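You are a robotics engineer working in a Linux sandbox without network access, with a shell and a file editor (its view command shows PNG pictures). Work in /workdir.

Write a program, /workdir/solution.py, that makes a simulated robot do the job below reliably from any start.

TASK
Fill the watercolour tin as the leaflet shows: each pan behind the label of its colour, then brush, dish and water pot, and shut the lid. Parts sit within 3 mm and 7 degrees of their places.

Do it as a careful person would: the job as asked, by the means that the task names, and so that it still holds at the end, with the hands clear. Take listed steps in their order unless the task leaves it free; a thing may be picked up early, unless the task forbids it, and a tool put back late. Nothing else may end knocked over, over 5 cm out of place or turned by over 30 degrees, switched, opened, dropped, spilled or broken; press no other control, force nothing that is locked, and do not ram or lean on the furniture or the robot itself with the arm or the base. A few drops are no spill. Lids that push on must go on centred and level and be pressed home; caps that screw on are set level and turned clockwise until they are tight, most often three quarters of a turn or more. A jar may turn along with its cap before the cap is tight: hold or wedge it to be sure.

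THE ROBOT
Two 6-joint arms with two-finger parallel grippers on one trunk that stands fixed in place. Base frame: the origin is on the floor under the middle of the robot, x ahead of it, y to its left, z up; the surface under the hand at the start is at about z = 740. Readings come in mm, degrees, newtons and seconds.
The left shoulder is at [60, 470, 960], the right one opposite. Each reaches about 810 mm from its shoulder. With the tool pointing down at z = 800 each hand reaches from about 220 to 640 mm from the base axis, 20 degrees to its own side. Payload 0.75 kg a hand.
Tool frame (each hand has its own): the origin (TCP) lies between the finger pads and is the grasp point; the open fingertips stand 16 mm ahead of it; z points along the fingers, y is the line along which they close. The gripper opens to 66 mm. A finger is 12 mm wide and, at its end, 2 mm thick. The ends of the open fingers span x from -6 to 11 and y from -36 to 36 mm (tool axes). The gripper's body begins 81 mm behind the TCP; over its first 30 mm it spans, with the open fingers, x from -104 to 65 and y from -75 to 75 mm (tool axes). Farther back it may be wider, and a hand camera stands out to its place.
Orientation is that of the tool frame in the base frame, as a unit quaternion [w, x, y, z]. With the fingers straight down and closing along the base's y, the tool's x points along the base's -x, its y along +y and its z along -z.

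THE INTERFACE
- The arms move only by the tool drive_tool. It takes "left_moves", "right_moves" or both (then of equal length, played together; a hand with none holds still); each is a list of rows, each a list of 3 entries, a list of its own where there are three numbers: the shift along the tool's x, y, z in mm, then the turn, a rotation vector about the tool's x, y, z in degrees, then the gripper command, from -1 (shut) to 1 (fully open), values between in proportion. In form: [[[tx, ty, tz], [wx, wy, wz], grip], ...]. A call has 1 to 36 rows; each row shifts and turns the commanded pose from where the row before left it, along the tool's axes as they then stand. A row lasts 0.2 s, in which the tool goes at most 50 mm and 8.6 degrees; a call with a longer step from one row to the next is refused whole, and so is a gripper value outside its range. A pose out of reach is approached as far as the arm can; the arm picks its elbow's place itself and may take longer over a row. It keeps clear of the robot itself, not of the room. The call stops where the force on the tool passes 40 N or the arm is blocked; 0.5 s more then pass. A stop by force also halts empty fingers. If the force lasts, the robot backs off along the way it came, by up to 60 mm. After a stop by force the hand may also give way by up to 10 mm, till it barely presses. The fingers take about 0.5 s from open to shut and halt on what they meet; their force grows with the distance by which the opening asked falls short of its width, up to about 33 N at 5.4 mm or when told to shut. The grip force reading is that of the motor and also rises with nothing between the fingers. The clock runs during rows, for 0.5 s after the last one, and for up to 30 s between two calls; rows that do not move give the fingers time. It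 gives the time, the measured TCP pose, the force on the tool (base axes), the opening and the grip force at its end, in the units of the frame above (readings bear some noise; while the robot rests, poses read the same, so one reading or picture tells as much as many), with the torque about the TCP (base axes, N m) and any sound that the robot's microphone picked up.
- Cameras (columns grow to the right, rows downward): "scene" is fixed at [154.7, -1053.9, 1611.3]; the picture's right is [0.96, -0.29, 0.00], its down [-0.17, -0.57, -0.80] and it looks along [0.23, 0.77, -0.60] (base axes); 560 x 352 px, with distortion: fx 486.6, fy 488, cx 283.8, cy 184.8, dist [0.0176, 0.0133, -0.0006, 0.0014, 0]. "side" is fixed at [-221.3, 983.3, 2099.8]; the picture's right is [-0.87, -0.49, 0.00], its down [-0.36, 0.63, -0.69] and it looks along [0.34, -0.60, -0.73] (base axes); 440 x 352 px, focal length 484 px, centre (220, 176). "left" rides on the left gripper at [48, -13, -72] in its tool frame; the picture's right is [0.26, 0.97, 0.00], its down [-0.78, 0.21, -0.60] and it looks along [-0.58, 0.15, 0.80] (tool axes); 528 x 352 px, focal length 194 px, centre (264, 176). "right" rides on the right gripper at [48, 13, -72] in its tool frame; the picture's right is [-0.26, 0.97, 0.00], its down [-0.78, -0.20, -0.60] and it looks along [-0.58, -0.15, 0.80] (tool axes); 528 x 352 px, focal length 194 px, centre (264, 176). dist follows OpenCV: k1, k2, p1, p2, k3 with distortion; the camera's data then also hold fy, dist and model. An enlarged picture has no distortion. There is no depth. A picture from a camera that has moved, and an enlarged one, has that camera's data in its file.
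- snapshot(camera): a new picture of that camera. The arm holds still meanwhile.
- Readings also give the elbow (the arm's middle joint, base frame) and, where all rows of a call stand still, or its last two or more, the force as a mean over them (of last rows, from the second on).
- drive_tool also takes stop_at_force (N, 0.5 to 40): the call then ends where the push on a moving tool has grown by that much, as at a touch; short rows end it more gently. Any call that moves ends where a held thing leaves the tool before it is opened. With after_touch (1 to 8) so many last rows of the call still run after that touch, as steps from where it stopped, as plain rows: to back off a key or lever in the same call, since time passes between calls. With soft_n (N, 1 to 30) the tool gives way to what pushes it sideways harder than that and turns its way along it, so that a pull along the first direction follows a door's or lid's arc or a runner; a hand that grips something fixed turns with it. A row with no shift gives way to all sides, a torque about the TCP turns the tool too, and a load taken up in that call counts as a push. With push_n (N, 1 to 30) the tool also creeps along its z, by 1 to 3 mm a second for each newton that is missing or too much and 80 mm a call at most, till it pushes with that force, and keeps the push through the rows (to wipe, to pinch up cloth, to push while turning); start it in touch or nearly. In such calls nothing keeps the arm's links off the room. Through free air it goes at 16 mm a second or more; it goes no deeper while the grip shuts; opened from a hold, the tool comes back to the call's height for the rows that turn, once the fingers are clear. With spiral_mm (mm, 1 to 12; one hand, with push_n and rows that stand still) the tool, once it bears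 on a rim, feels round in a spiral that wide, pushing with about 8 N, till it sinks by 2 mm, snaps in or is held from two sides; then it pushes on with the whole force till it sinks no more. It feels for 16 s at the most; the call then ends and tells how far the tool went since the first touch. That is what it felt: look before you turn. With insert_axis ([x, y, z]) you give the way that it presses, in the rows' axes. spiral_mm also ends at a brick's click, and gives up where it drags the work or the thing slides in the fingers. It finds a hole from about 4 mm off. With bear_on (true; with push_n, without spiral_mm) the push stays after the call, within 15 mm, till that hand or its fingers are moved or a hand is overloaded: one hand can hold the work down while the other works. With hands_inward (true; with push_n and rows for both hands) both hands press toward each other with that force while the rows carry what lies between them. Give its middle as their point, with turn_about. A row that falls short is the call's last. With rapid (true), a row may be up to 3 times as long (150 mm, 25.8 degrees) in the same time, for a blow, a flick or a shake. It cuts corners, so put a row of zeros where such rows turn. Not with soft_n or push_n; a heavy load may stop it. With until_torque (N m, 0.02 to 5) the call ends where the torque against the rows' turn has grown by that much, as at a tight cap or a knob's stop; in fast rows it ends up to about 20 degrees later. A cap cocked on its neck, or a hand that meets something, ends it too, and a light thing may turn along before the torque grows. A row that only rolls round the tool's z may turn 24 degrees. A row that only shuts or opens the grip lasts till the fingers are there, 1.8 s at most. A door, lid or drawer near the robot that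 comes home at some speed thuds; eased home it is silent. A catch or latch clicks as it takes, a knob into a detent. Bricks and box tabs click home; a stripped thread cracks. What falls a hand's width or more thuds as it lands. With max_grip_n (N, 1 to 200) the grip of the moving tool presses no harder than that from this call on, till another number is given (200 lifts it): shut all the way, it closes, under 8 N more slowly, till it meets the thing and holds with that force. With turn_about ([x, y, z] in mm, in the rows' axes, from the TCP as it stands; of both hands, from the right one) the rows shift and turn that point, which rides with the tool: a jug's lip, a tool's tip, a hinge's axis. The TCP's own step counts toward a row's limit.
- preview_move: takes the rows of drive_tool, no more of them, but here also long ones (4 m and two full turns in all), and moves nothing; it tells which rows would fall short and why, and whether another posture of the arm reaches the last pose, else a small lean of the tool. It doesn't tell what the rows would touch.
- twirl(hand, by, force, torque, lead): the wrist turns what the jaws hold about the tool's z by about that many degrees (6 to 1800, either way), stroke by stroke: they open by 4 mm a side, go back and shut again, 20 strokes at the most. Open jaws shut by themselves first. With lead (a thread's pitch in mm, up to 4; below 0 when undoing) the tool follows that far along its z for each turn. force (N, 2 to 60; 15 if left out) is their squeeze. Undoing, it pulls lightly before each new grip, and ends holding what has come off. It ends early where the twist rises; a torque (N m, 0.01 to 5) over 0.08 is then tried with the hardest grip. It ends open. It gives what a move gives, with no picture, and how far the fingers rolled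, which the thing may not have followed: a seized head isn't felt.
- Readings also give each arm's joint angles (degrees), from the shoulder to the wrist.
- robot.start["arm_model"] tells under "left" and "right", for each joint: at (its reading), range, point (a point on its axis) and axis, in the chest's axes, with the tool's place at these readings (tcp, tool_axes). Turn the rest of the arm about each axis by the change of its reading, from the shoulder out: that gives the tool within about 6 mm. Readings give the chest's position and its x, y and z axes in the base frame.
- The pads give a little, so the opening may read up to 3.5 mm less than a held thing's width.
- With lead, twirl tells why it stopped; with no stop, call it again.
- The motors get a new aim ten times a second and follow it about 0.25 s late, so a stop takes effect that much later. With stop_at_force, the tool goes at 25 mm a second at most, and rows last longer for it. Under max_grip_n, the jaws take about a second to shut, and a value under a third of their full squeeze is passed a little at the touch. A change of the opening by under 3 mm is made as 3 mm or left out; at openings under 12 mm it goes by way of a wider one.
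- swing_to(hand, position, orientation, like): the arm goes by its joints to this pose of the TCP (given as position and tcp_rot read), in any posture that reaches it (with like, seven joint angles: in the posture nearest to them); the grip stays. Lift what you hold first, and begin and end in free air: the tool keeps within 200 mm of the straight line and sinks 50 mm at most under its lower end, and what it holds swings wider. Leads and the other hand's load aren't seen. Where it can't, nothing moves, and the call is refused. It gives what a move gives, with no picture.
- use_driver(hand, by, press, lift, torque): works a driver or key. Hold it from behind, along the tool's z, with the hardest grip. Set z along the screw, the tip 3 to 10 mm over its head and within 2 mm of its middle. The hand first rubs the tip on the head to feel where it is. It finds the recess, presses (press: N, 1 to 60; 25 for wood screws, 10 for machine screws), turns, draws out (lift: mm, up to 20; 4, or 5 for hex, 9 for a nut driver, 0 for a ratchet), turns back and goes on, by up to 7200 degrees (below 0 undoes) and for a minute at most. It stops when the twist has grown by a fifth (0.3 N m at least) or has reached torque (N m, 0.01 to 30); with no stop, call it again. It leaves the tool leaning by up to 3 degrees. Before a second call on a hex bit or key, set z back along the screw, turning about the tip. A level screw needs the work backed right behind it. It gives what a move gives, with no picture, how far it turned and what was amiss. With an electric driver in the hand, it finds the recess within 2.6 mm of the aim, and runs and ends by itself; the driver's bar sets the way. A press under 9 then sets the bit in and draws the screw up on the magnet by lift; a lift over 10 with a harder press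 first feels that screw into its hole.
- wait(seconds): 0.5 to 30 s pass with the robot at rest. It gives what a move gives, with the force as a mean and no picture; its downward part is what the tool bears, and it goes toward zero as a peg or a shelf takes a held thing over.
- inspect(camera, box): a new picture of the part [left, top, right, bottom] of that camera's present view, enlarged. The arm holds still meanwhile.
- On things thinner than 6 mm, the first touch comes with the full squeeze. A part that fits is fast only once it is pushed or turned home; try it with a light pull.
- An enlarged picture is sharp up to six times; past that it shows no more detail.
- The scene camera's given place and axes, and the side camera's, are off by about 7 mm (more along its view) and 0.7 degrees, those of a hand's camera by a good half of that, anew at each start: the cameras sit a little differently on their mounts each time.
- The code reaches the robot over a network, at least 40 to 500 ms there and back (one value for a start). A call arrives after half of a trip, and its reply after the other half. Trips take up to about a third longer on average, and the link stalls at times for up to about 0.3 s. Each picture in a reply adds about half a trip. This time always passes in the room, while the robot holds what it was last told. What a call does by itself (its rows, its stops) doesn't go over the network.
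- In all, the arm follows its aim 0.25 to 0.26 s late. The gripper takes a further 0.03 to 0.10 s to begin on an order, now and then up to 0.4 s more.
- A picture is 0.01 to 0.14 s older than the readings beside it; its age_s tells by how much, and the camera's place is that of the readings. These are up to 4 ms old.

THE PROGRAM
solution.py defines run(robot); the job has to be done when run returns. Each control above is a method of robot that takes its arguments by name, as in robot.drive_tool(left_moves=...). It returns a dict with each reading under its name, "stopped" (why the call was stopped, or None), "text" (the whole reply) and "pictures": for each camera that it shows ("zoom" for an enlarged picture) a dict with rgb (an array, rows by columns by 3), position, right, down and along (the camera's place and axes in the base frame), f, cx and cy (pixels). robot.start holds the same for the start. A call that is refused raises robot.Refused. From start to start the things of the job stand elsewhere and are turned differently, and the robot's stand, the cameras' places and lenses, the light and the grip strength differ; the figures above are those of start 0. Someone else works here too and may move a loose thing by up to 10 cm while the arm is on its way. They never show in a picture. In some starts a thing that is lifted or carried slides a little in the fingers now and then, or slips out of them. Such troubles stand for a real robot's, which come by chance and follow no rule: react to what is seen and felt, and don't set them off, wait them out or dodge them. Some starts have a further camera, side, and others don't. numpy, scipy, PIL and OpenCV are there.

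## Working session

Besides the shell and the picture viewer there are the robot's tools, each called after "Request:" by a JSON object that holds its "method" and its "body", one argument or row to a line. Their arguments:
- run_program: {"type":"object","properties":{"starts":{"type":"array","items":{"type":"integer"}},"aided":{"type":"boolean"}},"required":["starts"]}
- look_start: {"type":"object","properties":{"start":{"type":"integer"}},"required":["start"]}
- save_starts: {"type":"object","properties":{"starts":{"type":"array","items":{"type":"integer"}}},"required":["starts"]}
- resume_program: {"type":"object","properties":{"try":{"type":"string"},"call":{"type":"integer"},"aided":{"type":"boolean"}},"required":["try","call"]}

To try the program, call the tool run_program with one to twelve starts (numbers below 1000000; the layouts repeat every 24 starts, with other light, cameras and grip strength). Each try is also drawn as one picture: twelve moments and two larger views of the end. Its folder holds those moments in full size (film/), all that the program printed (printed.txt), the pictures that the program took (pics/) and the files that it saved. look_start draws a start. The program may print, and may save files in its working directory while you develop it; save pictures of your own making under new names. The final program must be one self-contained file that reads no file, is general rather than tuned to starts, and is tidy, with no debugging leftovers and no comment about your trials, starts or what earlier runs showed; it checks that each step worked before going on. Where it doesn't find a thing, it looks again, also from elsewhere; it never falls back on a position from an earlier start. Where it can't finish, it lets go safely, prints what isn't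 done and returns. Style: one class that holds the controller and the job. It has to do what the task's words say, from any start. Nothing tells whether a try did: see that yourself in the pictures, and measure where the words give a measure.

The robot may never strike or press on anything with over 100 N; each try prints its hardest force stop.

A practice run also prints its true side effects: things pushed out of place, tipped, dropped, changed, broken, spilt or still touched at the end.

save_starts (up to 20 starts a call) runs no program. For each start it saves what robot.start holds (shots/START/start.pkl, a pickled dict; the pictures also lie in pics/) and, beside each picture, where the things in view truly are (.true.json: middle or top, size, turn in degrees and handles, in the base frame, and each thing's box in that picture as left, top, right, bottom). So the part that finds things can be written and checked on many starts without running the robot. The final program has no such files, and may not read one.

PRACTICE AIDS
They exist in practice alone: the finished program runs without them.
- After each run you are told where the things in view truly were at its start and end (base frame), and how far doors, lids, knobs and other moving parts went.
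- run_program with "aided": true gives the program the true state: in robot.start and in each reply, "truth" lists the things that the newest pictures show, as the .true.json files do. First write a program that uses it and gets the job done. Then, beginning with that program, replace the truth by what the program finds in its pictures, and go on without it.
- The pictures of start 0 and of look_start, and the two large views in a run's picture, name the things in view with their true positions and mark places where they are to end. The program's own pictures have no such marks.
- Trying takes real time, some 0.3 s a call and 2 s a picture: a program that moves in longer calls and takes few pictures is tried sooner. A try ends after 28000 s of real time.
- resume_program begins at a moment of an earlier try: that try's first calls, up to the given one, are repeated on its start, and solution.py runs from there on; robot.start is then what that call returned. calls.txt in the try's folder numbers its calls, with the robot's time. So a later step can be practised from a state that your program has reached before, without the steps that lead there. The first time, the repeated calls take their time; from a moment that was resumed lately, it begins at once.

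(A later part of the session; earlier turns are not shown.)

```bash
cd /workdir; sed -n 480,950p job.py
```

```text
    # Pictures

    def look(self, arm, points=None, zoom=2.):
        if points is None:
            picture = self.robot.snapshot(camera=arm.name)['pictures'][arm.name]
        else:
            whole = self.robot.start['pictures'][arm.name]
            size = np.array(whole['rgb'].shape[1::-1])
            seen = carry(inv(self.hand(arm) @ arm.eye), points)
            pixels = seen[:, :2] / seen[:, 2:] * whole['f']
            middle = (pixels.min(0) + pixels.max(0) + size) / 2
            corner = np.clip(middle - size / zoom / 2, 0, size - size / zoom)
            box = np.r_[corner, corner + size / zoom].round().astype(int).tolist()
            picture = self.robot.inspect(camera=arm.name, box=box)['pictures']['zoom']
        hand = self.hand(arm)
        return SimpleNamespace(rgb=picture['rgb'], f=picture['f'], centre=np.array([picture['cx'], picture['cy']]),
                               hand=hand, camera=hand @ arm.eye, opening=arm.opening, white=arm.white)

    def look_at(self, arm, kind, pose, zoom=2.):
        return self.look(arm, carry(pose, corners(*kind.size)), 1.4 if kind is BRUSH else zoom)

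    def look_from_above(self, arm, target, distance, yaw, zoom=None, least_lean=0):
        sight = arm.eye[:3, :3] @ [0, -.55, 1]
        axis = np.cross(target - arm.points[1], [0, 0, 1])
        for lean in range(least_lean, 52, 3):
            rotation = turn(lean * axis / norm(axis)) @ pointing_down(yaw)
            pose = frame(target - rotation @ (arm.eye[:3, 3] + distance * sight / norm(sight)), rotation)
            if self.reaches(arm, pose, REACH - 10) and self.room_by_lid(arm, pose) > 15:
                self.engage(arm)
                if not arm.part:
                    arm.grip = 1.
                self.travel(arm, pose)
                return self.look(arm, [target] if zoom else None, zoom)
        return None

    @staticmethod
    def project(view, poses, points):
        poses = inv(view.camera) @ poses
        seen = np.asarray(points, float) @ np.swapaxes(poses[..., :3, :3], -1, -2) + poses[..., None, :3, 3]
        return seen[..., :2] / np.maximum(seen[..., 2:], 1) * view.f + view.centre

    def hidden(self, view, solids=(), holding=False):
        """The part of a picture that the fingers and the given solids cover."""
        solids, y = list(solids), view.opening / 2
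        for s in (-1, 1):
            if not holding or s * carry(inv(view.hand), view.camera[:3, 3])[1] > y:
                solids += [(view.hand, (np.array(block) + [0, y, 0]) * [1, s, 1]) for block in FINGER_BLOCKS]
        mask = np.zeros(view.rgb.shape[:2], 'u1')
        for pose, points in solids:
            outline = cv2.convexHull(self.project(view, pose, points).clip(-9999, 9999).astype('i4'))
            cv2.fillConvexPoly(mask, outline, 1)
        return mask > 0

    @staticmethod
    def tone(view, kind=PAN):
        return cv2.GaussianBlur(kind.tone(view.rgb).astype('f4'), (0, 0), .7)

    def colours_at(self, view, pose, points):
        image = (view.rgb * 200. / view.white).astype('f4')
        image[self.hidden(view)] = np.nan
        return sample(image, self.project(view, pose, points))

    def colour_of(self, view, kind, pose):
        """The colour of a part where it has least glare, or None if too little of it shows."""
        seen = self.colours_at(view, pose, kind.patch)
        seen = seen[np.isfinite(seen).all(1)]
        if len(seen) < len(kind.patch) / 3:
            return None
        return np.median(seen[np.argsort(seen.min(1))[:len(seen) // 2]], 0)

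    @staticmethod
    def misfit(colour, part, upright=True):
        """How badly a colour suits a part. The pot is matt, and a pan gone astray may show its white bottom."""
        misfit = colour_misfit(colour, part.paint, part.kind is not POT)
        if part.kind is PAN and part.astray and not upright:
            return min(misfit, colour_misfit(colour, COLOURS['white']) + 10)
        return misfit

    def in_sight(self, view, mask, pose, edges):
        return edges[sample(mask.astype('f4'), self.project(view, pose, edges[:, :3])) == 0]

    def find_edges(self, view, image, pose, edges, reach):
        at, ahead, aside = (self.project(view, pose, edges[:, :3] + .1 * d) for d in (0, edges[:, 3:6], edges[:, 6:]))
        along = (ahead - at) / (norm(ahead - at, axis=1)[:, None] + 1e-9)
        normal = along[:, ::-1] * [-1, 1]
        normal *= np.sign(((aside - at) * normal).sum(1))[:, None]
        steps = np.arange(-reach - 1.5, reach + 1.6, .5)
        across = at[:, None] + steps[:, None] * normal[:, None]
        profile = sum(sample(image, across + k * along[:, None]) for k in (-1.5, -.5, .5, 1.5)) / 4
        seen = np.isfinite(profile).all(1)
        profile = np.nan_to_num(profile)
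        rise = profile[:, 4:] - profile[:, :-4]
        contrast = (rise / ((profile[:, 4:] + profile[:, :-4]) / 2 + 10))[:, 1:-1]
        peak = (rise[:, 1:-1] >= rise[:, :-2]) & (rise[:, 1:-1] > rise[:, 2:]) & (contrast > .035)
        score = peak * np.sqrt(contrast.clip(0, .35)) * np.exp(-.5 * (steps[3:-3] / reach) ** 2)
        best, rows = score.argmax(1), np.arange(len(edges))
        a, b, c = (rise[rows, best + k] for k in range(3))
        shift = steps[best + 3] + .25 * (a - c) / np.minimum(a - 2 * b + c, -1e-6)
        return at + shift[:, None] * normal, normal, seen & (score[rows, best] > 0)

    def fit(self, view, image, guess, start, edges, reaches, spread):
        """Lays an edge model on a picture. Returns its pose and how many, and what share, of its points fit."""
        if len(edges) < 12:
            return start, 0, 0.
        x = np.r_[turn_of(inv(guess) @ start), (inv(guess) @ start)[:3, 3]]
        for reach in reaches:
            at, normal, found = self.find_edges(view, image, guess @ frames(x[None])[0], edges, reach)
            for _ in range(8):
                pixels = self.project(view, guess @ frames(x + .01 * np.eye(7, 6, -1)), edges[found, :3])
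                misses, *nudged = ((pixels - at[found]) * normal[found]).sum(2)
                slopes = (nudged - misses) / .01
                weighted = slopes / (1 + (misses / max(reach / 5, .4)) ** 2)
                x -= np.linalg.solve(weighted @ slopes.T + np.diag(spread ** -2.), weighted @ misses + x / spread ** 2)
        hits = int((np.abs(misses) < 1.3).sum())
        return guess @ frames(x[None])[0], hits, hits / len(edges)

    def contrast(self, view, image, poses, edges, width):
        bright, dark = (sample(image, self.project(view, poses, edges[:, :3] + s * width * edges[:, 6:]))
                        for s in (1, -1))
        return np.nan_to_num(np.log((bright + 10) / (dark + 10)).clip(-.4, .4)).mean(1)

    def search(self, score, pose, spread, count, pull=0.):
        """The best scoring pose around a guess, with a pull toward it; spread gives three turns and three shifts."""
        xs = self.random.normal(size=(count, 6)) * spread
        xs[0] = 0
        for k in range(9):
            scores = np.concatenate([score(pose @ frames(xs[i:i + 4000])) for i in range(0, len(xs), 4000)])
            scores = scores - pull * ((xs / np.maximum(spread, .01)) ** 2).sum(1)
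            best = xs[np.argsort(-scores)[:25]]
            noise = self.random.normal(size=(400, 6)) * np.minimum(spread, [4, 4, 4, 10, 10, 10]) * .5 * .72 ** k
            xs = np.vstack([best, best[self.random.integers(0, 25, 400)] + noise])
        return pose @ frames(best)[0], scores.max()

    def match(self, view, kind, guess, spread, pivot=None, guide=slice(None)):
        """The pose of a part near a guess and the share of its edges that fit. A held part turns about the pivot."""
        image, mask = self.tone(view, kind), self.hidden(view, holding=pivot is not None)
        spread = np.array(spread) * (kind.free if pivot is None else 1) + .01
        pivot = guess if pivot is None else pivot
        edges = carry_edges(inv(pivot) @ guess, kind.edges(carry(inv(guess), view.camera[:3, 3])))
        masked = np.where(mask, np.nan, image)
        pose, _ = self.search(lambda poses: self.contrast(view, masked, poses, edges[guide], .6), pivot, spread,
                              int(2000 + 200 * spread[3] ** 2))
        pose, hits, share = self.fit(view, image, pivot, pose, self.in_sight(view, mask, pose, edges), (4, 3, 2),
                                     spread / 3)
        return pose @ inv(pivot) @ guess, share * (hits >= 40)

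    def see_part(self, view, kind, least, enough, *trials):
        """The pose of a part by the best of several matches, each with a handicap, or None if none fits."""
        best = least, None
        for handicap, *trial in trials:
            if best[0] < enough:
                pose, share = self.match(view, kind, *trial)
                best = max(best, (share - handicap, pose), key=lambda fit: fit[0])
        return best[1]

    def see_seat(self, view, part):
        """The pose of a part at its slot, or None, and how much better it shows as home than as caught on the rim."""
        kind, slot, mask = part.kind, self.tin @ part.slot, self.hidden(view)
        image, depth, play = self.tone(view, kind), kind.size[2] - kind.seat, 4 if kind is POT else 1.2
        masked, edges = np.where(mask, np.nan, image), kind.edges(carry(inv(slot), view.camera[:3, 3]))
        rests = [(np.eye(4), [.4, .4, .7, .7, .7, .5]), (frame([0, 0, depth]), [.5, .5, 2, play, play, .5])]
        for side in ALL_TURNS if kind is POT else QUARTER_TURNS:
            slope = turn([0, -np.degrees(depth / (self.width(kind, side @ QUARTER_TURNS[2]) - 3)), 0])
            rests.append((side @ frame([1.5, 0, depth / 2], slope) @ inv(side), [1, 1, 1.5, 1.3, 1.3, .5]))
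        home, *others = (self.search(lambda poses: self.contrast(view, masked, poses, edges, .6), slot @ rest,
                                     np.array(spread), int(1000 * max(spread)), .004) for rest, spread in rests)
        caught = max(others, key=lambda fit: fit[1])
        margin = home[1] - caught[1] + .025 * (kind is POT)
        pose, least = (home[0], .58) if margin > -.015 else (caught[0], .72)
        _, hits, share = self.fit(view, image, pose, pose, self.in_sight(view, mask, pose, edges), (2,), np.full(6, .2))
        colour = self.colour_of(view, kind, pose)
        there = (hits >= 40 and share > least and colour is not None and self.misfit(colour, part) < 30
                 and np.ptp(colour) > min(np.ptp(part.paint) - 9, 7))
        return pose if there else None, margin

    def bristles(self, view, pose):
        """How clearly the step from ferrule to bristles shows, which alone tells the ends of the brush apart."""
        edges = brush_edges(carry(inv(pose), view.camera[:3, 3]))[-30:]
        return self.contrast(view, np.where(self.hidden(view), np.nan, self.tone(view, BRUSH)), pose[None], edges, 3)[0]

    def paint_match(self, view, image, poses, paint):
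        seen = sample(image, self.project(view, poses, paint[:, :3]))
        valid, wanted = np.isfinite(seen[..., :1]), chroma(paint[:, 3:] + 25)
        count = valid.sum(1, keepdims=True) + 1e-3
        seen = np.nan_to_num(seen)
        a = (seen - seen.sum(1, keepdims=True) / count) * valid
        b = (wanted - (wanted * valid).sum(1, keepdims=True) / count) * valid
        match = (a * b).sum((1, 2)) / np.sqrt((a * a).sum((1, 2)) * (b * b).sum((1, 2)) + 9)
        return match * (count[:, 0, 0] / len(wanted)) ** .1

    def tin_edges(self, view, tin, solids):
        """The edges of the tin, and of the pans in it, that a picture shows."""
        seated = [part for part in self.parts if part.seated]
        covered = [*solids] + [(tin @ part.slot, corners(*part.kind.size[:2], part.kind.seat)) for part in seated]
        low = np.vstack([TIN_EDGES, wall_edges(carry(inv(tin), view.camera[:3, 3]))])
        rims = np.vstack([low[:0]] + [carry_edges(part.rest, RIM[part.name != 'white'][::2]) for part in seated
                                      if part.kind is PAN])
        masks = [cv2.dilate(self.hidden(view, things).astype('u1'), np.ones((5, 5))) for things in (covered, solids)]
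        return np.vstack([self.in_sight(view, mask, tin, edges) for mask, edges in zip(masks, (low, rims))])

    def see_tin(self, view, tilt, yaw, shift, height, solids=()):
        """The pose of the tin, by the colours of its labels and then by its edges, or None if it is not there."""
        paint = np.vstack([TIN_PAINT] + [[[*point, *part.paint] for point in carry(part.slot, part.kind.patch[::4])]
                                         for part in self.parts if part.seated and part.kind is PAN])
        image, colours = self.tone(view), chroma(cv2.GaussianBlur(view.rgb, (0, 0), 1))
        colours[self.hidden(view, solids)] = np.nan
        below = carry(inv(self.tin), carry(view.camera, [0, 0, 60])) * [1, 0, 0] + [0, -20, 0]
        pivot = frame(below.clip(-100, 100))
        guess = level([*carry(self.tin, pivot[:3, 3])[:2], INSERT], yaw_of(self.tin))
        rough, match = self.search(lambda poses: self.paint_match(view, colours, poses @ inv(pivot), paint), guess,
                                   np.array([tilt, tilt, yaw, shift, shift, height]), int(2500 + 10 * shift ** 2))

        def edges_at(pose):
            return carry_edges(inv(pivot), self.tin_edges(view, pose @ inv(pivot), solids))

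        starts = []
        for start in (guess, rough):
            edges = edges_at(start)
            if len(edges) >= 30:
                edges = edges[::1 + len(edges) // 200]
                starts += [start, self.search(lambda poses: self.contrast(view, image, poses, edges, 1), start,
                                              np.array([tilt / 3, tilt / 3, 1.5, 3, 3, height / 2]), 4000)[0]]
        best = 0, None
        for start in starts:
            edges = edges_at(start)
            pose, hits, share = self.fit(view, image, guess, start, edges, (5, 3, 2),
                                         np.array([tilt, tilt, 25, 50, 50, height]) / 3)
            painted, away = self.paint_match(view, colours, pose[None] @ inv(pivot), paint), gap(pose, guess)[0]
            if hits >= 30 and (share > .55 and painted > max(.6, .8 * match) or share > .8 and away < 6 and match < .8):
                score = share + 2 * self.contrast(view, image, pose[None], edges, 1)[0]
                best = max(best, (score - .02 * min(away / shift, 3) ** 2, pose @ inv(pivot)), key=lambda fit: fit[0])
        return best[1]

    def see_lid(self, view):
        """How far the lid stands open, by how far its white inner side reaches; leaning forward, that is shaded."""
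        for angle in range(LID_OPEN, 80, -10):
            seen = self.colours_at(view, self.hinge(angle), lattice(range(-100, 101, 20), range(-146, -40, 8), (10,)))
            if (seen.min(1) > 140).sum() > 5 * (seen.min(1) <= 140).sum():
                return angle
        return LID_RAISED

    def see_face(self, view):
        """The pose of the hinge by the picture on the lid, or None if that does not show."""
        colours = chroma(cv2.GaussianBlur(view.rgb, (0, 0), 1))
        colours[self.hidden(view)] = np.nan
        best = .8, None
        for angle in (0, 25, 45):
            hinge = frame(HINGE, turn([-angle, 0, 0]))
            tin, match = self.search(lambda poses: self.paint_match(view, colours, poses @ hinge, LID_PAINT),
                                     level([*self.tin[:2, 3], INSERT], yaw_of(self.tin)),
                                     np.array([0, 0, 9, 40, 40, 0]), 20000)
            pose = tin @ hinge
            for reaches in ((10, 7, 5), (5, 3, 2)):
                edges = self.in_sight(view, self.hidden(view), pose, face_edges(carry(inv(pose), view.camera[:3, 3])))
                pose, _, share = self.fit(view, self.tone(view, POT), tin @ hinge, pose, edges, reaches,
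                                          np.array([10, .3, 5, 15, 15, 15]))
            best = max(best, (share * (match > .7), pose), key=lambda fit: fit[0])
        return best[1]

    def candidates(self, view, kind, middle, count):
        """The places in a picture where the outline of a kind of part fits best, with their scores."""
        steps = np.arange(-220., 221)
        grid = np.stack([*np.meshgrid(middle[0] + steps, middle[1] + steps), np.full((441, 441), kind.top)], -1)
        image = np.where(self.hidden(view), np.nan, np.log(self.tone(view, kind) + 10))
        slopes = np.nan_to_num(np.gradient(sample(image, self.project(view, np.eye(4), grid))))
        slopes /= np.hypot(norm(slopes, axis=0), .06)
        best, yaws = np.zeros(grid.shape[:2]), np.zeros(grid.shape[:2])
        edges, half = kind.edges(np.array([0, 0, 300.])), int(kind.size[0] * .6)
        for yaw in range(0, kind.period, 3):
            spin = turn([0, 0, yaw])
            columns, rows = (edges[:, :3] @ spin.T + half).round().astype(int).T[:2]
            kernels = np.zeros((2, 2 * half + 1, 2 * half + 1), 'f4')
            np.add.at(kernels, (slice(None), rows, columns), (edges[:, 6:] @ spin.T).T[1::-1] / len(edges))
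            score = sum(cv2.filter2D(slope, -1, kernel) for slope, kernel in zip(slopes, kernels))
            yaws[score > best], best = yaw, np.maximum(best, score)
        for _ in range(count):
            row, column = np.unravel_index(best.argmax(), best.shape)
            yield level(grid[row, column], yaws[row, column]), best[row, column]
            cv2.circle(best, (int(column), int(row)), int(kind.size[0] / 2), 0, -1)

    # Calibration

    def calibrate_eye(self, arm):
        """Finds where the hand's camera sits by the fingertips that it shows."""
        view = self.look(arm, [self.hand(arm)[:3, 3]], 2.2)
        image, y = self.tone(view, POT), arm.opening / 2 - .26
        edges = np.vstack([edge for s in (-1, 1) for edge in (
            line([4.94, s * y, 0], [-4.94, s * y, 0], [0, -.7 * s, .7], 14),
            line([4.94, s * (y + 2), 0], [7.7, s * (y + 8.1), -14], [1, 0, .3], 14),
            line([-4.94, s * y, 0], [-9.84, s * (y + 1.33), -14], [-.5, -.85 * s, 0], 14))])
        pose, _ = self.search(lambda poses: self.contrast(view, image, poses, edges[::2], 1.2), view.hand,
                              np.array([0, 0, 0, 7, 7, 7]), 20000)
        pose, hits, _ = self.fit(view, image, view.hand, pose, edges, (6, 4, 3, 2), np.array([.2, .2, .2, 25, 25, 25]))
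        return hits, inv(pose) @ view.camera

    def calibrate_joints(self, arm, sightings):
        """Finds the errors of the joint readings that make all sightings agree on one level tin."""
        def misses(x):
            tin, out = level([x[6], x[7], INSERT + x[9]], x[8]), [x[:6] / 3.5, [x[9] / .5]]
            for joints, seen in sightings:
                pose = self.forward(arm, joints + x[:6])[0] @ TIPS
                error = inv(tin) @ pose @ seen
                out += [error[:3, 3], turn_of(error) / .3, (pose - self.forward(arm, joints)[0] @ TIPS)[:3, 3] / 12]
            return np.concatenate(out)

        tin = self.hand(arm, sightings[-1][0]) @ sightings[-1][1]
        x = least_squares(misses, np.r_[arm.offset, tin[:2, 3], yaw_of(tin), 0], loss='soft_l1').x
        arm.offset, self.tin = x[:6], level([x[6], x[7], INSERT], x[8])

    def grey_of(self, view, tin):
        """How the camera shows the neutral insert."""
        strip = lattice(range(-120, 121, 20), (20, 30), (0,))
        return np.nanmedian(self.colours_at(view, tin, strip), 0) * view.white / 200

    def calibrate(self, arm):
        eyes = []
        for x, y in ((410, 0), (410, 130), (330, 260), (330, -60)):
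            if max((hits for hits, _ in eyes), default=0) < 70:
                self.look_from_above(arm, np.array([x, y * arm.side, INSERT]), 330, 0)
                eyes.append(self.calibrate_eye(arm))
        hits, arm.eye = max(eyes, key=lambda eye: eye[0])
        if hits < 50:
            raise Trouble('the %s camera does not show the fingertips' % arm.name)
        for _ in range(3):
            view = self.survey_tin(arm)
            sightings = [(arm.joints, inv(view.hand) @ self.tin)]
            greys = [self.grey_of(view, self.tin)]
            self.calibrate_joints(arm, sightings)
            for x, distance, yaw, lean in ((60, 200, 90, 0), (10, 170, 90, 28), (60, 180, 45, 0)):
                view = self.look_from_above(arm, carry(self.tin, [-x * arm.side, -25, 0]), distance, -yaw * arm.side,
                                            least_lean=lean)
                if view:
                    tin = self.see_tin(view, 2, 3, 10, 6)
                    if tin is None or gap(tin, self.tin)[0] > 25:
                        break
                    sightings.append((arm.joints, inv(view.hand) @ tin))
                    greys.append(self.grey_of(view, tin))
                    self.calibrate_joints(arm, sightings)
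            else:
                arm.white = np.nanmedian(greys, 0)
                return
        raise Trouble('the tin does not keep still')

    def prepare(self):
        """Calibrates both arms, makes them agree on where the tin stands and finds the parts beside it."""
        tins = []
        for arm in self.arms[::-1]:
            arm.base = np.eye(4)
            self.calibrate(arm)
            tins.append(self.tin)
        for arm in self.arms[::-1] * 3:
            self.survey_tin(arm)
            seen = level([*self.tin[:2, 3], INSERT], yaw_of(self.tin))
            if gap(seen, tins[-2])[0] < 7:
                arm.base, self.tin = tins[-1] @ inv(seen), tins[-1]
                break
            tins.append(seen)
        self.survey_tin(arm)
        for side, x in product((arm.side, -arm.side), (390, 530)):
            self.scan_at(x, self.tin[1, 3] + 305 * side)
        self.ready = True

    # Finding things

    def survey_tin(self, arm):
        """Finds the tin from high above, wherever it stands, and keeps the picture of the mat around it."""
        for x, y in ((0, 0), (90, 0), (0, 110), (0, -110), (-90, 0), (0, 220), (0, -220)):
            target = np.array([self.tin[0, 3] + x - 85, self.tin[1, 3] + y, INSERT])
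            view = self.look_from_above(arm, target, 320, yaw_of(self.tin) + 90 - 15 * arm.side)
            hinge = self.see_face(view) if view and self.full else None
            if hinge is not None:
                self.lid_angle = -np.degrees(np.arctan2(hinge[2, 1], hinge[2, 2]))
                self.tin = level([*hinge[:2, 3], INSERT], yaw_of(hinge)) @ frame([0, -HINGE[1], 0])
                return view
            tin = self.see_tin(view, 2, 14, 60, 4, self.load(arm)) if view else None
            if tin is not None:
                self.tin, self.surveyed, self.mat = tin, tin, view
                self.lid_angle = self.see_lid(view) if self.full else LID_OPEN
                return view
        raise Trouble('the tin is not to be seen')

    def load(self, arm):
        return [(self.hand(arm) @ arm.hold, corners(*arm.part.kind.size))] if arm.part else []

    def over_tin(self, place, margin=0):
        x, y, _ = carry(inv(self.tin), place)
        return abs(x) < 135 + margin and -83 - margin < y < 200

    def doubtful(self, part, thing):
        """Whether a part was already missed where a thing is seen, or the thing may be an empty well."""
        return any(gap(thing.pose, miss)[0] < 18 for miss in part.misses) or self.empty_well(thing.pose, thing.colour)

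    def may_lie_at(self, part, pose):
        """Wells and labels look much like parts, so the tin is searched only for a part that was lost over it."""
        return part.in_tin or not self.over_tin(pose[:3, 3])

    def empty_well(self, pose, colour):
        pose = inv(self.tin) @ pose
        nearest = min(norm(pose[:2, 3] - well) for well in WELLS.values())
        return nearest < 15 and abs(pose[1, 0]) < .15 and np.ptp(colour) < 12

    def scan(self, view, middle):
        """Notes the loose parts that a picture shows."""
        loose = [part for part in self.parts if not part.seated]
        found = []
        for model, kind, count, least in ((PAN, PAN, 14, .42), (PALE_PAN, PAN, 20, .75), (UPTURNED_PAN, PAN, 20, .7),
                                          (DISH, DISH, 5, .72), (POT, POT, 4, .62), (BRUSH, BRUSH, 2, .62)):
            owners = [part for part in loose if part.kind is kind and (part.astray or not model.becomes)]
            for pose, score in self.candidates(view, model, middle, count) if owners else ():
                colour = self.colour_of(view, kind, pose) if score > least else None
                if colour is not None and any(self.misfit(colour, part, False) < 21 and self.may_lie_at(part, pose)
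                                              for part in owners):
                    found.append(SimpleNamespace(kind=kind, pose=pose, colour=colour, trust=1.2, doubt=20 - 20 * score))
        things, taken = [], [self.tin @ part.slot for part in self.parts if part.seated]
        for thing in sorted(found, key=lambda thing: thing.doubt):
            others = [other.pose for other in things] + taken * (thing.kind is not BRUSH)
            if all(norm((thing.pose - other)[:2, 3]) > 23 for other in others):
                things.append(thing)
        self.name_things(things)

    def name_things(self, things, upright=None):
        """Gives each loose part the thing, newly seen or known, that has its colour; one may be known to be upright."""
        loose, things = [part for part in self.parts if not part.seated], list(things)
        for part in loose:
            if part.pose is not None:
                same = [thing for thing in things if thing.kind is part.kind and gap(thing.pose, part.pose)[0] < 22]
                for thing in same:
                    thing.colour = min(thing.colour, part.colour, key=np.min)
                if not same:
                    things.append(SimpleNamespace(kind=part.kind, pose=part.pose, colour=part.colour, trust=1, doubt=6))
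        costs = np.full((len(loose), len(things) + len(loose)), 50.)
        for (i, part), (k, thing) in product(enumerate(loose), enumerate(things)):
            possible = thing.kind is part.kind and self.may_lie_at(part, thing.pose)
            costs[i, k] = (thing.trust * self.misfit(thing.colour, part, thing is upright) + thing.doubt
                           + 12 * self.doubtful(part, thing) + 99 * (not possible))
        for part, k in zip(loose, linear_sum_assignment(costs)[1]):
            part.pose, part.colour = (things[k].pose, things[k].colour) if k < len(things) else (None, part.colour)

    def scan_at(self, x, y, unrest=0.):
        """Scans a place; with unrest, from a viewpoint that is varied at random."""
        dx, dy, distance, yaw = unrest * self.random.uniform([-30, -30, -80, -15], [30, 30, 0, 45])
        target = np.array([x + dx, y + dy, BOARD])
        arm = self.nearest_arm(target)
        view = self.look_from_above(arm, target, 270 + distance, (yaw - 105) * arm.side, 1.5)
        if view:
            self.scan(view, target)

    def find(self, part):
        """Looks for a part, first around where it last was and then all over the table."""
        places = [(x, self.tin[1, 3] + y) for y in (305, -305, 200, -200, 420, -420, 90, -90) for x in (340, 540)]
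        if part.last is not None:
            around = [(0, 0), (-70, 70), (70, -70), (70, 70), (-70, -70)]
            places = [part.last[:2] + shift for shift in around] + sorted(places, key=lambda p: norm(p - part.last[:2]))
        for x, y in places:
            self.scan_at(x, y, min(part.tries / 3, 1))
            if part.pose is not None and not self.doubtful(part, part):
                return
        part.misses.clear()
        if part.pose is None:
            raise Trouble('it is not to be seen')

    def lose(self, part, place, scatter=0):
        part.kind = PAN if part.kind.becomes else part.kind
        part.in_tin |= self.over_tin(place[:3, 3], scatter)
        part.pose, part.last, part.rest, part.seated, part.astray = None, place[:3, 3], None, False, True

    # Planning

    @staticmethod
    def width(kind, hold):
```

```bash
cd /workdir; sed -n 950,1405p job.py
```

```text
    def width(kind, hold):
        return kind.size[1] if kind is POT or kind is BRUSH else float(np.abs(hold[1, :2]) @ kind.size[:2])

    def strain(self, arm, hand):
        """How awkward a pose is: a hand works best upright, with its camera on the side of its shoulder."""
        wrist = self.wrist(arm, hand)
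        if norm(wrist) > REACH + 2 * RESERVE:
            return np.inf
        tilt = tilt_of(hand)
        return tilt + 2 * max(tilt - 25, 0) + 4 * (1 + hand[:2, 0] @ wrist[:2] / norm(wrist[:2]))

    def crowding(self, arm, part, hand, opening):
        """How much a pose lacks reach, of which plans keep a reserve, and room for the fingers and the hand."""
        reserves = RESERVE * (np.arange(2) + (arm.part is part))
        stretch = next((cost for cost, reserve in zip((0, 70), reserves)
                        if self.reaches(arm, hand, REACH + reserve, 10 - .6 * reserve)), None)
        if stretch is None:
            return np.inf
        points = self.hull(hand, opening)
        boxes = [(self.tin @ pose, size) for pose, size in TIN_WALLS]
        boxes += [(self.tin @ other.slot if other.seated else other.pose, other.kind.size) for other in self.parts
                  if other is not part and (other.seated or other.pose is not None)]
        room = min(distance_to_box(points, *box) for box in boxes)
        by_lid = distance_to_box(points, self.lid(LID_OPEN), LID_SIZE)
        return stretch + 8 * max(3 - room, 0) + 3 * max(14 - by_lid, 0)

    def free_spots(self, part):
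        """Places on the bare mat in front of the tin where one hand can leave a part for the other, with costs."""
        length, width, height = part.kind.size
        ground = lattice(np.arange(-length / 2 - 6, length / 2 + 7, 4), np.linspace(-1, 1, 12) * (12 + width / 2),
                         (-height,))
        others = [other for other in self.parts if other is not part and other.pose is not None and not other.seated]
        finisher, spots = min(self.arms, key=lambda arm: norm(
            carry(self.tin, part.slot[:3, 3] - [90 * arm.side, 0, 0]) - arm.points[1])), []
        for x, y, yaw in product(range(-150, 151, 30), (-118, -134), (0, 30, -30, 60, -60)):
            spot = level([*carry(self.tin, [x, y, 0])[:2], TABLE + height], yaw_of(self.tin) + yaw)
            red, green, blue = self.colours_at(self.mat, spot, ground).T + 15
            taken = any(distance_to_box(carry(spot, ground), other.pose, other.kind.size) < 8 for other in others)
            if np.mean(green > 1.08 * np.sqrt(red * blue)) > .97 and not taken:
                stretch = norm(spot[:2, 3] - finisher.points[1, :2])
                remote = .35 * max(stretch - 570, 0) + .15 * max(abs(x) - 120, 0) - .1 * (y + 118)
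                spots.append((35 + 40 * part.relays + remote + (yaw / 25) ** 2, spot))
        return spots

    def destination(self, arm, part, hold, spots, limit=np.inf, aside=False):
        """The best place to bring a part held like this: its cost, its pose and whether it is the part's slot."""
        options, homes = [], [] if part.kind.becomes else [(1000 * aside, self.tin @ part.slot, True)]
        for cost, place, home in homes + [(*spot, False) for spot in spots]:
            for alike in part.kind.alike if cost < limit else ():
                hand = place @ alike @ inv(hold)
                outside = max(abs(carry(inv(self.tin), carry(hand, arm.eye[:3, 3]))[0]) - 110, 0) if home else 0
                options.append((cost + self.strain(arm, hand) + .08 * outside, hand, place @ alike, home))
        best = limit, None, False
        for cost, hand, place, home in sorted(options, key=lambda option: option[0]):
            if cost < best[0]:
                cost += self.crowding(arm, part, raised(hand, 2), self.width(part.kind, hold) + 8)
                best = min(best, (cost, place, home), key=lambda option: option[0])
        return best

    def plan(self, part, spots):
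        """The best way to take a part: its cost, the arm, the hand's pose on the part and the fingers' opening."""
        kind, options = part.kind, []
        floor = INSERT + .5 if part.pose[2, 3] - kind.size[2] > TABLE + 4 else TABLE
        slacks = (7,) if self.over_tin(part.pose[:3, 3]) else (12, 7)
        for arm, side, lean, slack in product(self.arms, kind.sides, (0, 8, 15, 20, 25, 30, 35, 40), slacks):
            grasp = side @ raised(frame(kind.grip, pointing_down(0, lean)), 5 * np.sin(np.radians(lean)))
            width, hand = self.width(kind, inv(grasp)), part.pose @ grasp
            blocked = sum(gap(hand, other)[0] < 20 and abs(hand[:3, 1] @ other[:3, 1]) > .9 for other in part.blocked)
            cost = (.3 * self.strain(arm, hand) + .6 * (width - kind.size[1]) + 2 * (slacks[0] - slack)
                    + 1.1 * abs(side[0, 3] - kind.sides[0][0, 3]) + 25 * blocked
                    + self.random.uniform(0, 8) * np.clip(part.tries - 3, 0, 4))
            options.append((cost, arm, grasp, width + slack))
        best = 240, None, None, None
        for cost, arm, grasp, opening in sorted(options, key=lambda option: option[0]):
            if cost < best[0]:
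                sunk = max(floor - self.hull(part.pose @ grasp, opening)[:, 2].min(), 0) * (kind is BRUSH)
                grasp = raised(grasp, sunk)
                cost += self.crowding(arm, part, part.pose @ grasp, opening) + 8 * sunk
                more, place, _ = self.destination(arm, part, inv(grasp), spots, best[0] - cost)
                if place is not None:
                    best = cost + more, arm, grasp, opening
        return best

    def mat_spots(self, arm, part):
        if gap(self.surveyed, self.tin)[0] > 25:
            self.survey_tin(arm)
        return self.free_spots(part)

    # Picking and placing

    def take(self, part):
        """Finds a part, makes sure of it from close by and grips it."""
        if part.pose is None:
            self.find(part)
        for _ in range(3):
            cost, arm, grasp, opening = self.plan(part, [])
            if cost > 35:
                cost, arm, grasp, opening = self.plan(part, self.mat_spots(self.arm, part))
            if arm is None:
                self.lose(part, part.pose)
                raise Trouble('no hand can take it')
            self.engage(arm)
            arm.grip, kind, before = opening / 33 - 1, part.kind, part.pose
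            self.travel(arm, self.within_reach(arm, raised(part.pose @ grasp, 45)))
            self.confirm(arm, part, 6, 7, 4)
            if part.kind is kind and tilt_of(inv(before) @ part.pose) < 7:
                break
        for _ in range(3):
            self.ease(arm, part.pose @ raised(grasp, 15))
            before = part.pose
            self.confirm(arm, part, 1, 1.5, 1)
            if gap(before, part.pose)[0] < 4:
                break
        self.ease(arm, part.pose @ grasp, .15)
        if self.lower(arm, part.pose @ grasp, np.inf, 0) > 3.5:
            part.blocked.append(part.pose @ grasp)
            self.lose(part, part.pose)
            raise Trouble('the fingers did not get down beside it')
        error = inv(self.hand(arm)) @ part.pose @ grasp
        arm.hold = frame(error[:3, 3] * [1, 0, 1], turn(turn_of(error) * [0, 1, 0])) @ inv(grasp)
        arm.part, part.last = part, part.pose[:3, 3]
        self.set_opening(arm, 0)
        self.check_grip(arm)
        return arm

    def fetch(self, part):
        arm = self.take(part)
        self.move(arm, self.within_reach(arm, raised(self.hand(arm), 30)), step=12)
        self.see_hold(arm)

    def slide(self, part):
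        """Shifts the brush along its groove."""
        shift = (part.slot - part.rest)[0, 3] - .5
        arm = self.take(part)
        goal = raised(frame(shift * self.tin[:3, 0]) @ self.hand(arm), 1.5)
        for _ in range(3):
            if norm(self.ease(arm, goal)[:2]) < 1:
                break
        self.let_go(arm)
        self.verify(part)

    def see_loose(self, view, part, yaw, shift, height):
        """The pose of a loose part, or None. One that has gone astray may lie aslant."""
        kind, flat = part.kind, level(part.pose[:3, 3], yaw_of(part.pose))
        tilt = .3 + min(tilt_of(part.pose), 14 if part.astray else 2)
        trials = [(0, part.pose, [tilt, tilt, yaw, shift, shift, height]),
                  (.03, raised(flat, TABLE + kind.size[2] - flat[2, 3]), [.3, .3, 8, 9, 9, 2]),
                  (.12, part.pose, [6, 6, 8, 9, 9, 5])]
        if part.astray and kind is not BRUSH and not kind.becomes:
            trials += [(.12, flat @ slant, [14, 14, 10, 7, 7, 6]) for slant in SLANTS]
        pose = self.see_part(view, kind, .68 if kind is UPTURNED_PAN else .56,
                             .96 if kind is BRUSH else .85 if part.astray else .6, *trials)
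        return None if pose is None or self.over_tin(pose[:3, 3]) and pose[2, 3] < INSERT + kind.seat - 4 else pose

    def confirm(self, arm, part, *spread):
        """Measures a loose part from close by and checks its colour, and which way round it lies."""
        view = self.look_at(arm, part.kind, part.pose)
        pose = self.see_loose(view, part, *spread)
        if pose is None and part.kind is PAN and part.astray and np.ptp(part.colour) < 15:
            part.kind = UPTURNED_PAN
            pose = self.see_loose(view, part, *spread)
        kind = part.kind
        colour = None if pose is None else self.colour_of(view, kind, pose)
        if pose is None or kind is UPTURNED_PAN and (colour is None or self.empty_well(pose, colour)):
            part.misses.append(part.pose)
            self.lose(part, part.pose if part.last is None else frame(part.last))
            raise Trouble('it is not where it was')
        part.pose = pose
        if kind is BRUSH and self.bristles(view, pose @ REVERSED) > max(self.bristles(view, pose), 0) + .12:
            part.pose = pose @ REVERSED
            raise Trouble('it lies the other way round')
        if colour is not None and kind is PAN:
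            thing = SimpleNamespace(kind=PAN, pose=pose, colour=colour, trust=1.6, doubt=0)
            self.name_things([thing], thing)
            if part.pose is not pose:
                raise Trouble('the pan that was taken for it has another colour')

    def check_grip(self, arm):
        if abs(arm.opening + 1 - self.width(arm.part.kind, arm.hold)) > 4:
            raise Trouble('it is not properly in the fingers')

    def see_hold(self, arm):
        """Follows the held part if it has clearly slid or turned between the fingers."""
        self.check_grip(arm)
        kind, hand = arm.part.kind, self.hand(arm)
        guess, loose = hand @ arm.hold, [.5, 8, .5, 4, .3, 4]
        pose = self.see_part(self.look_at(arm, kind, guess), kind, .5, .8, (0, guess, [.1, .3, .1, .2, .1, .2], hand),
                             (.1, guess, [.1, .3, .1, 4, .1, .2], hand), (.15, guess, loose, hand),
                             (.15, guess, loose, hand, slice(-64, None)))
        if pose is not None:
            arm.hold = inv(hand) @ pose

    def see_both(self, arm, shift):
        """Measures the held part and the tin. Returns how far the tin is from where it was thought."""
        self.see_hold(arm)
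        tin = self.see_tin(self.look(arm), .6, shift / 3, shift, 1.2, self.load(arm))
        if tin is None:
            self.survey_tin(arm)
            return np.inf
        moved, self.tin = norm(carry(tin, arm.part.slot[:3, 3]) - carry(self.tin, arm.part.slot[:3, 3])), tin
        return moved

    def deliver(self, arm, aside=False):
        """Brings the held part home, or aside to where it can be taken anew if this hand cannot."""
        part = arm.part
        for _ in range(5):
            cost, place, home = self.destination(arm, part, arm.hold, [], aside=aside)
            if cost > 35:
                cost, place, home = self.destination(arm, part, arm.hold, self.mat_spots(arm, part), aside=aside)
            if place is None:
                return self.put_back(arm)
            alike = inv(part.slot) @ inv(self.tin) @ place
            over = inv(self.tin) @ place
            over[1:3, 3] = -35 if home else -70, part.kind.size[2] + 32
            self.travel(arm, self.within_reach(arm, self.tin @ over @ inv(arm.hold)))
            if self.see_both(arm, 9) > 20:
                continue
            if not home:
                return self.set_down(arm, place)
            if self.insert(arm, alike):
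                self.let_go(arm)
                return self.verify(part, arm)
        raise Trouble('it could not be brought to its place')

    def insert(self, arm, alike):
        """Presses the held part into its slot, or holds the brush just over it, as its groove would catch a fingertip.
        Returns False if the tin has gone."""
        part = arm.part
        depth = part.kind.size[2] - part.kind.seat

        def goal(height, shift=(0, 0)):
            return self.tin @ frame([*shift, height]) @ part.slot @ alike @ inv(arm.hold)

        self.move(arm, self.within_reach(arm, goal(depth + 22)))
        for shift in ((0, 0), (0, 0), (1.3, 0), (-1.3, 0), (0, 1.2), (0, -1.2)):
            for _ in range(3):
                self.ease(arm, goal(depth + 11, shift))
                moved = self.see_both(arm, 3)
                if moved > 20:
                    return False
                if moved < 3:
                    break
            stop = max(-self.hull(inv(self.tin) @ goal(0), arm.opening + 8)[:, 2].min(), 0)
            last = stop + 1.2 if part.kind is BRUSH else -3.5
            if self.lower(arm, goal(0, shift), depth + 1, last) < max(min(stop + 2, 5), last + 3):
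                return True
            self.move(arm, self.within_reach(arm, goal(depth + 20)), step=8)
        raise Trouble('it does not go into its slot')

    def let_go(self, arm):
        part, hand = arm.part, self.hand(arm)
        arm.part, part.pose, part.last = None, hand @ arm.hold, (hand @ arm.hold)[:3, 3]
        for slack, height in ((8, 15), (2, 25)):
            self.set_opening(arm, self.width(part.kind, arm.hold) + slack)
            self.move(arm, self.within_reach(arm, raised(hand, height)), step=5)
            if (self.hand(arm) - hand)[2, 3] > 4:
                arm.grip = 1.
                return self.move(arm, self.within_reach(arm, raised(hand, 38)), step=12)
        raise Trouble('a finger is caught')

    def set_down(self, arm, place):
        part = arm.part
        self.move(arm, self.within_reach(arm, raised(place @ inv(arm.hold), 35)), raised(place @ inv(arm.hold), 15))
        self.ease(arm, raised(place @ inv(arm.hold), -2.5), 0)
        self.let_go(arm)
        if part.kind.becomes and tilt_of(place) > 45:
            middle, (x, y, _) = carry(part.pose, [0, 0, -part.kind.size[2] / 2]), part.pose[:3, 2]
            part.kind = part.kind.becomes
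            part.pose = level([*middle[:2] + 5 * np.array([x, y]), TABLE + part.kind.size[2]],
                              np.degrees(np.arctan2(x, -y)))
        else:
            part.pose, part.relays = level([*part.pose[:2, 3], place[2, 3]], yaw_of(part.pose)), part.relays + 1
            self.confirm(arm, part, 2, 3, 2)

    def put_back(self, arm):
        self.travel(arm, self.within_reach(arm, raised(arm.part.pose @ inv(arm.hold), 45)))
        self.set_down(arm, arm.part.pose)

    def see_slot(self, part, arm):
        """Yields pictures of a slot in which the tin was measured; the first from where an arm stands, if one is
        given. Where the brush lies along its groove shows only from the side."""
        brush, outline = part.kind is BRUSH, corners(*part.kind.size[:2], part.kind.seat + 2)
        for yaw in (90, 60, 120):
            place = carry(self.tin, part.slot[:3, 3] + brush * np.array([5, -30, 0]))
            if arm and not brush:
                view = self.look_at(arm, part.kind, self.tin @ part.slot, 1.5)
            else:
                arm = self.nearest_arm(place)
                view = self.look_from_above(arm, place, 165, yaw_of(self.tin) + yaw if brush else -yaw * arm.side, 1.5)
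            tin = self.see_tin(view, .6, 1.5, 4, 1.2, [(self.tin @ part.slot, outline)]) if view else None
            if tin is None:
                self.survey_tin(arm)
            else:
                self.tin = tin
                yield view
            arm = None

    def verify(self, part, arm=None):
        """Looks whether a part is home, and once more from elsewhere if that is in doubt."""
        length, margins, part.seated, part.rest = 2.3 if part.seated else 1.8, [], False, None
        for view in self.see_slot(part, arm):
            if part.kind is BRUSH:
                part.pose = self.see_part(view, BRUSH, .58, 1, (0, self.tin @ part.slot, [4, 4, 2, 6, 2, 2.5]))
                if part.pose is not None and self.bristles(view, part.pose) > .1:
                    part.rest = inv(self.tin) @ part.pose
                    part.seated = self.in_groove(part, length)
                    return
                continue
            pose, margin = self.see_seat(view, part)
            if pose is not None:
                if not margins or abs(margin) > abs(margins[0]):
                    part.rest = inv(self.tin) @ pose
                margins.append(margin)
                part.pose, part.seated = self.tin @ part.rest, sum(margins) > (-.025 if margins[1:] else .01)
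                if part.seated or margins[1:]:
                    return
        self.lose(part, self.tin @ part.slot)

    @staticmethod
    def in_groove(brush, length):
        """Whether the brush rests level in its groove, no farther off along it than a given length."""
        error = inv(brush.slot) @ brush.rest
        return norm(error[:2, 3] / [length, 2.3]) < 1 and error[2, 3] < 2.2 and tilt_of(error) < 4.5

    # The lid

    def fork(self, arm, style, angle, behind=0, away=0):
        """A hand that comes in from its own side and has the lid's edge between its open fingers."""
        radius, lean, yaw = style
        place = carry(frame(HINGE, turn([-angle, 0, 0])), [(max(yaw - 8, 0) * .4 - 112) * arm.side, -radius, 0])
        rotation = pointing_down(90 - (90 - yaw) * arm.side, lean)
        return self.tin @ frame(place + [0, behind, 0], rotation) @ frame([0, 0, -away])

    def raise_lid(self):
        """Swings the lid over its hinge, to where it can be pushed down from above."""
        start = self.lid_angle if self.lid_angle > LID_RAISED else LID_OPEN
        for style, arm in product(FORKS, self.arms):
            if all(self.reaches(arm, self.fork(arm, style, *pose), REACH + 10, 4)
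                   for pose in ((start, 23, 70), (start, 23), (95,), (58,), (58, 8, 60))):
                break
        else:
            raise Trouble('no hand reaches it')
        if arm is not self.arm:
            self.survey_tin(arm)
        self.travel(arm, self.fork(arm, style, start, 23, 70))
        self.move(arm, self.fork(arm, style, start, 23), step=10)
        self.move(arm, *[self.fork(arm, style, angle) for angle in [*np.arange(start - 2, 60, -5), 58]])
        self.move(arm, self.fork(arm, style, 58, 8), self.fork(arm, style, 58, 8, 60), step=8)
        self.lid_angle = LID_RAISED
        self.rise(arm, OVER_LID)

    def on_lid(self, arm, angle, above, lean):
        """A hand with its shut fingertips over the lid's outer face, near the catch."""
        place = carry(inv(self.tin) @ self.lid(angle), [-10 * arm.side, -52, above])
        return self.tin @ frame(place, pointing_down(90 - 70 * arm.side, lean))

    def press_lid(self):
        """Pushes the lid down and presses it home, and feels whether it has come all the way."""
        arm, start = self.nearest_arm(carry(self.tin, [0, -56, 0])), max(self.lid_angle, 4)
        lean = next(lean for lean in range(10, 61, 5) if lean == 60 or all(
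            self.reaches(arm, self.on_lid(arm, angle, 10, lean)) for angle in (start, 0)))
        self.engage(arm)
        arm.grip = -1.
        self.travel(arm, self.within_reach(arm, self.on_lid(arm, start, 40, lean)))
        self.move(arm, *[self.on_lid(arm, angle, 0, lean) for angle in np.arange(start + 4, 4, -4)], step=10)
        for depth in range(-6, 16, 3):
            height = self.ease(arm, self.on_lid(arm, 0, -depth, lean), 0, brief=True)[2] - depth
            if height + depth > 11:
                break
        self.lid_angle, self.pressed = 0, -6 < height < 1.5
        self.rise(arm, TRAVEL + 30)

    def close_lid(self):
        expected = self.lid_angle
        self.survey_tin(self.arm)
        if self.lid_angle > LID_RAISED or self.lid_angle == LID_RAISED and expected == 0:
            self.raise_lid()
        elif self.lid_angle > 3 or not self.pressed:
            self.press_lid()
        else:
            self.shut = True

    # Recovering

    def rise(self, arm, height):
        hand = self.hand(arm)
        self.move(arm, self.within_reach(arm, raised(hand, max(height - hand[2, 3], 5))), step=10)

    def back_off(self):
        """Gets the working arm free after a mishap and notes a part that it has lost."""
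        arm = self.arm
        self.anchor(arm)
        part = arm.part
        if part and abs(arm.opening + 1 - self.width(part.kind, arm.hold)) > 4:
            self.set_opening(arm, min(self.width(part.kind, arm.hold), 40) + 14 if arm.opening < 40 else 66)
            self.lose(part, self.hand(arm), 50)
            arm.part = None
        self.rise(arm, OVER_LID if self.full else TRAVEL + 5)

    def persist(self, name, step, done, attempts):
        """Repeats a step until it has worked."""
        for _ in range(attempts):
            try:
                if not done():
                    step()
            except (Trouble, self.robot.Refused) as trouble:
                print('%s: %s' % (name, trouble))
                try:
                    self.back_off()
                except (Trouble, self.robot.Refused):
                    self.anchor(self.arm)
        return done()

    # The job

    def install(self, part):
        part.tries += 1
        if self.arm.part:
            self.deliver(self.arm, aside=True)
        if part.last is not None and self.over_tin(part.last, 20) and not part.kind.becomes:
            self.verify(part)
        if part.seated:
            return
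        if part.kind is BRUSH and part.rest is not None and self.in_groove(part, 25):
            self.slide(part)
        else:
            self.fetch(part)
            self.deliver(self.arm)

    def review(self):
        """Makes sure that every part is still home."""
        for part in sorted(self.parts, key=lambda part: part.slot[0, 3] * self.arm.side):
            self.verify(part, self.arm)
        self.full = all(part.seated for part in self.parts)

    def fill(self):
        for part in self.parts:
            if not self.persist(part.name, lambda: self.install(part), lambda: part.seated, 14 - part.tries):
                return
        self.review()

    def run(self):
        for arm in self.arms:
            self.anchor(arm)
        if self.persist('finding the tin', self.prepare, lambda: self.ready, 3):
            if self.persist('filling', self.fill, lambda: self.full, 4):
                self.persist('lid', self.close_lid, lambda: self.shut, 10)
        self.persist('letting go', lambda: self.put_back(self.arm), lambda: not self.arm.part, 3)
        for arm in self.arms:
            self.persist('parking', lambda: self.park(arm), lambda: arm.parked, 2)
        missing = ', '.join(part.name for part in self.parts if not part.seated)
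        print('Done.' if self.shut else 'Not done: the lid is not shut. Not in place: %s.' % (missing or 'nothing'))


def run(robot):
    Job(robot).run()
```

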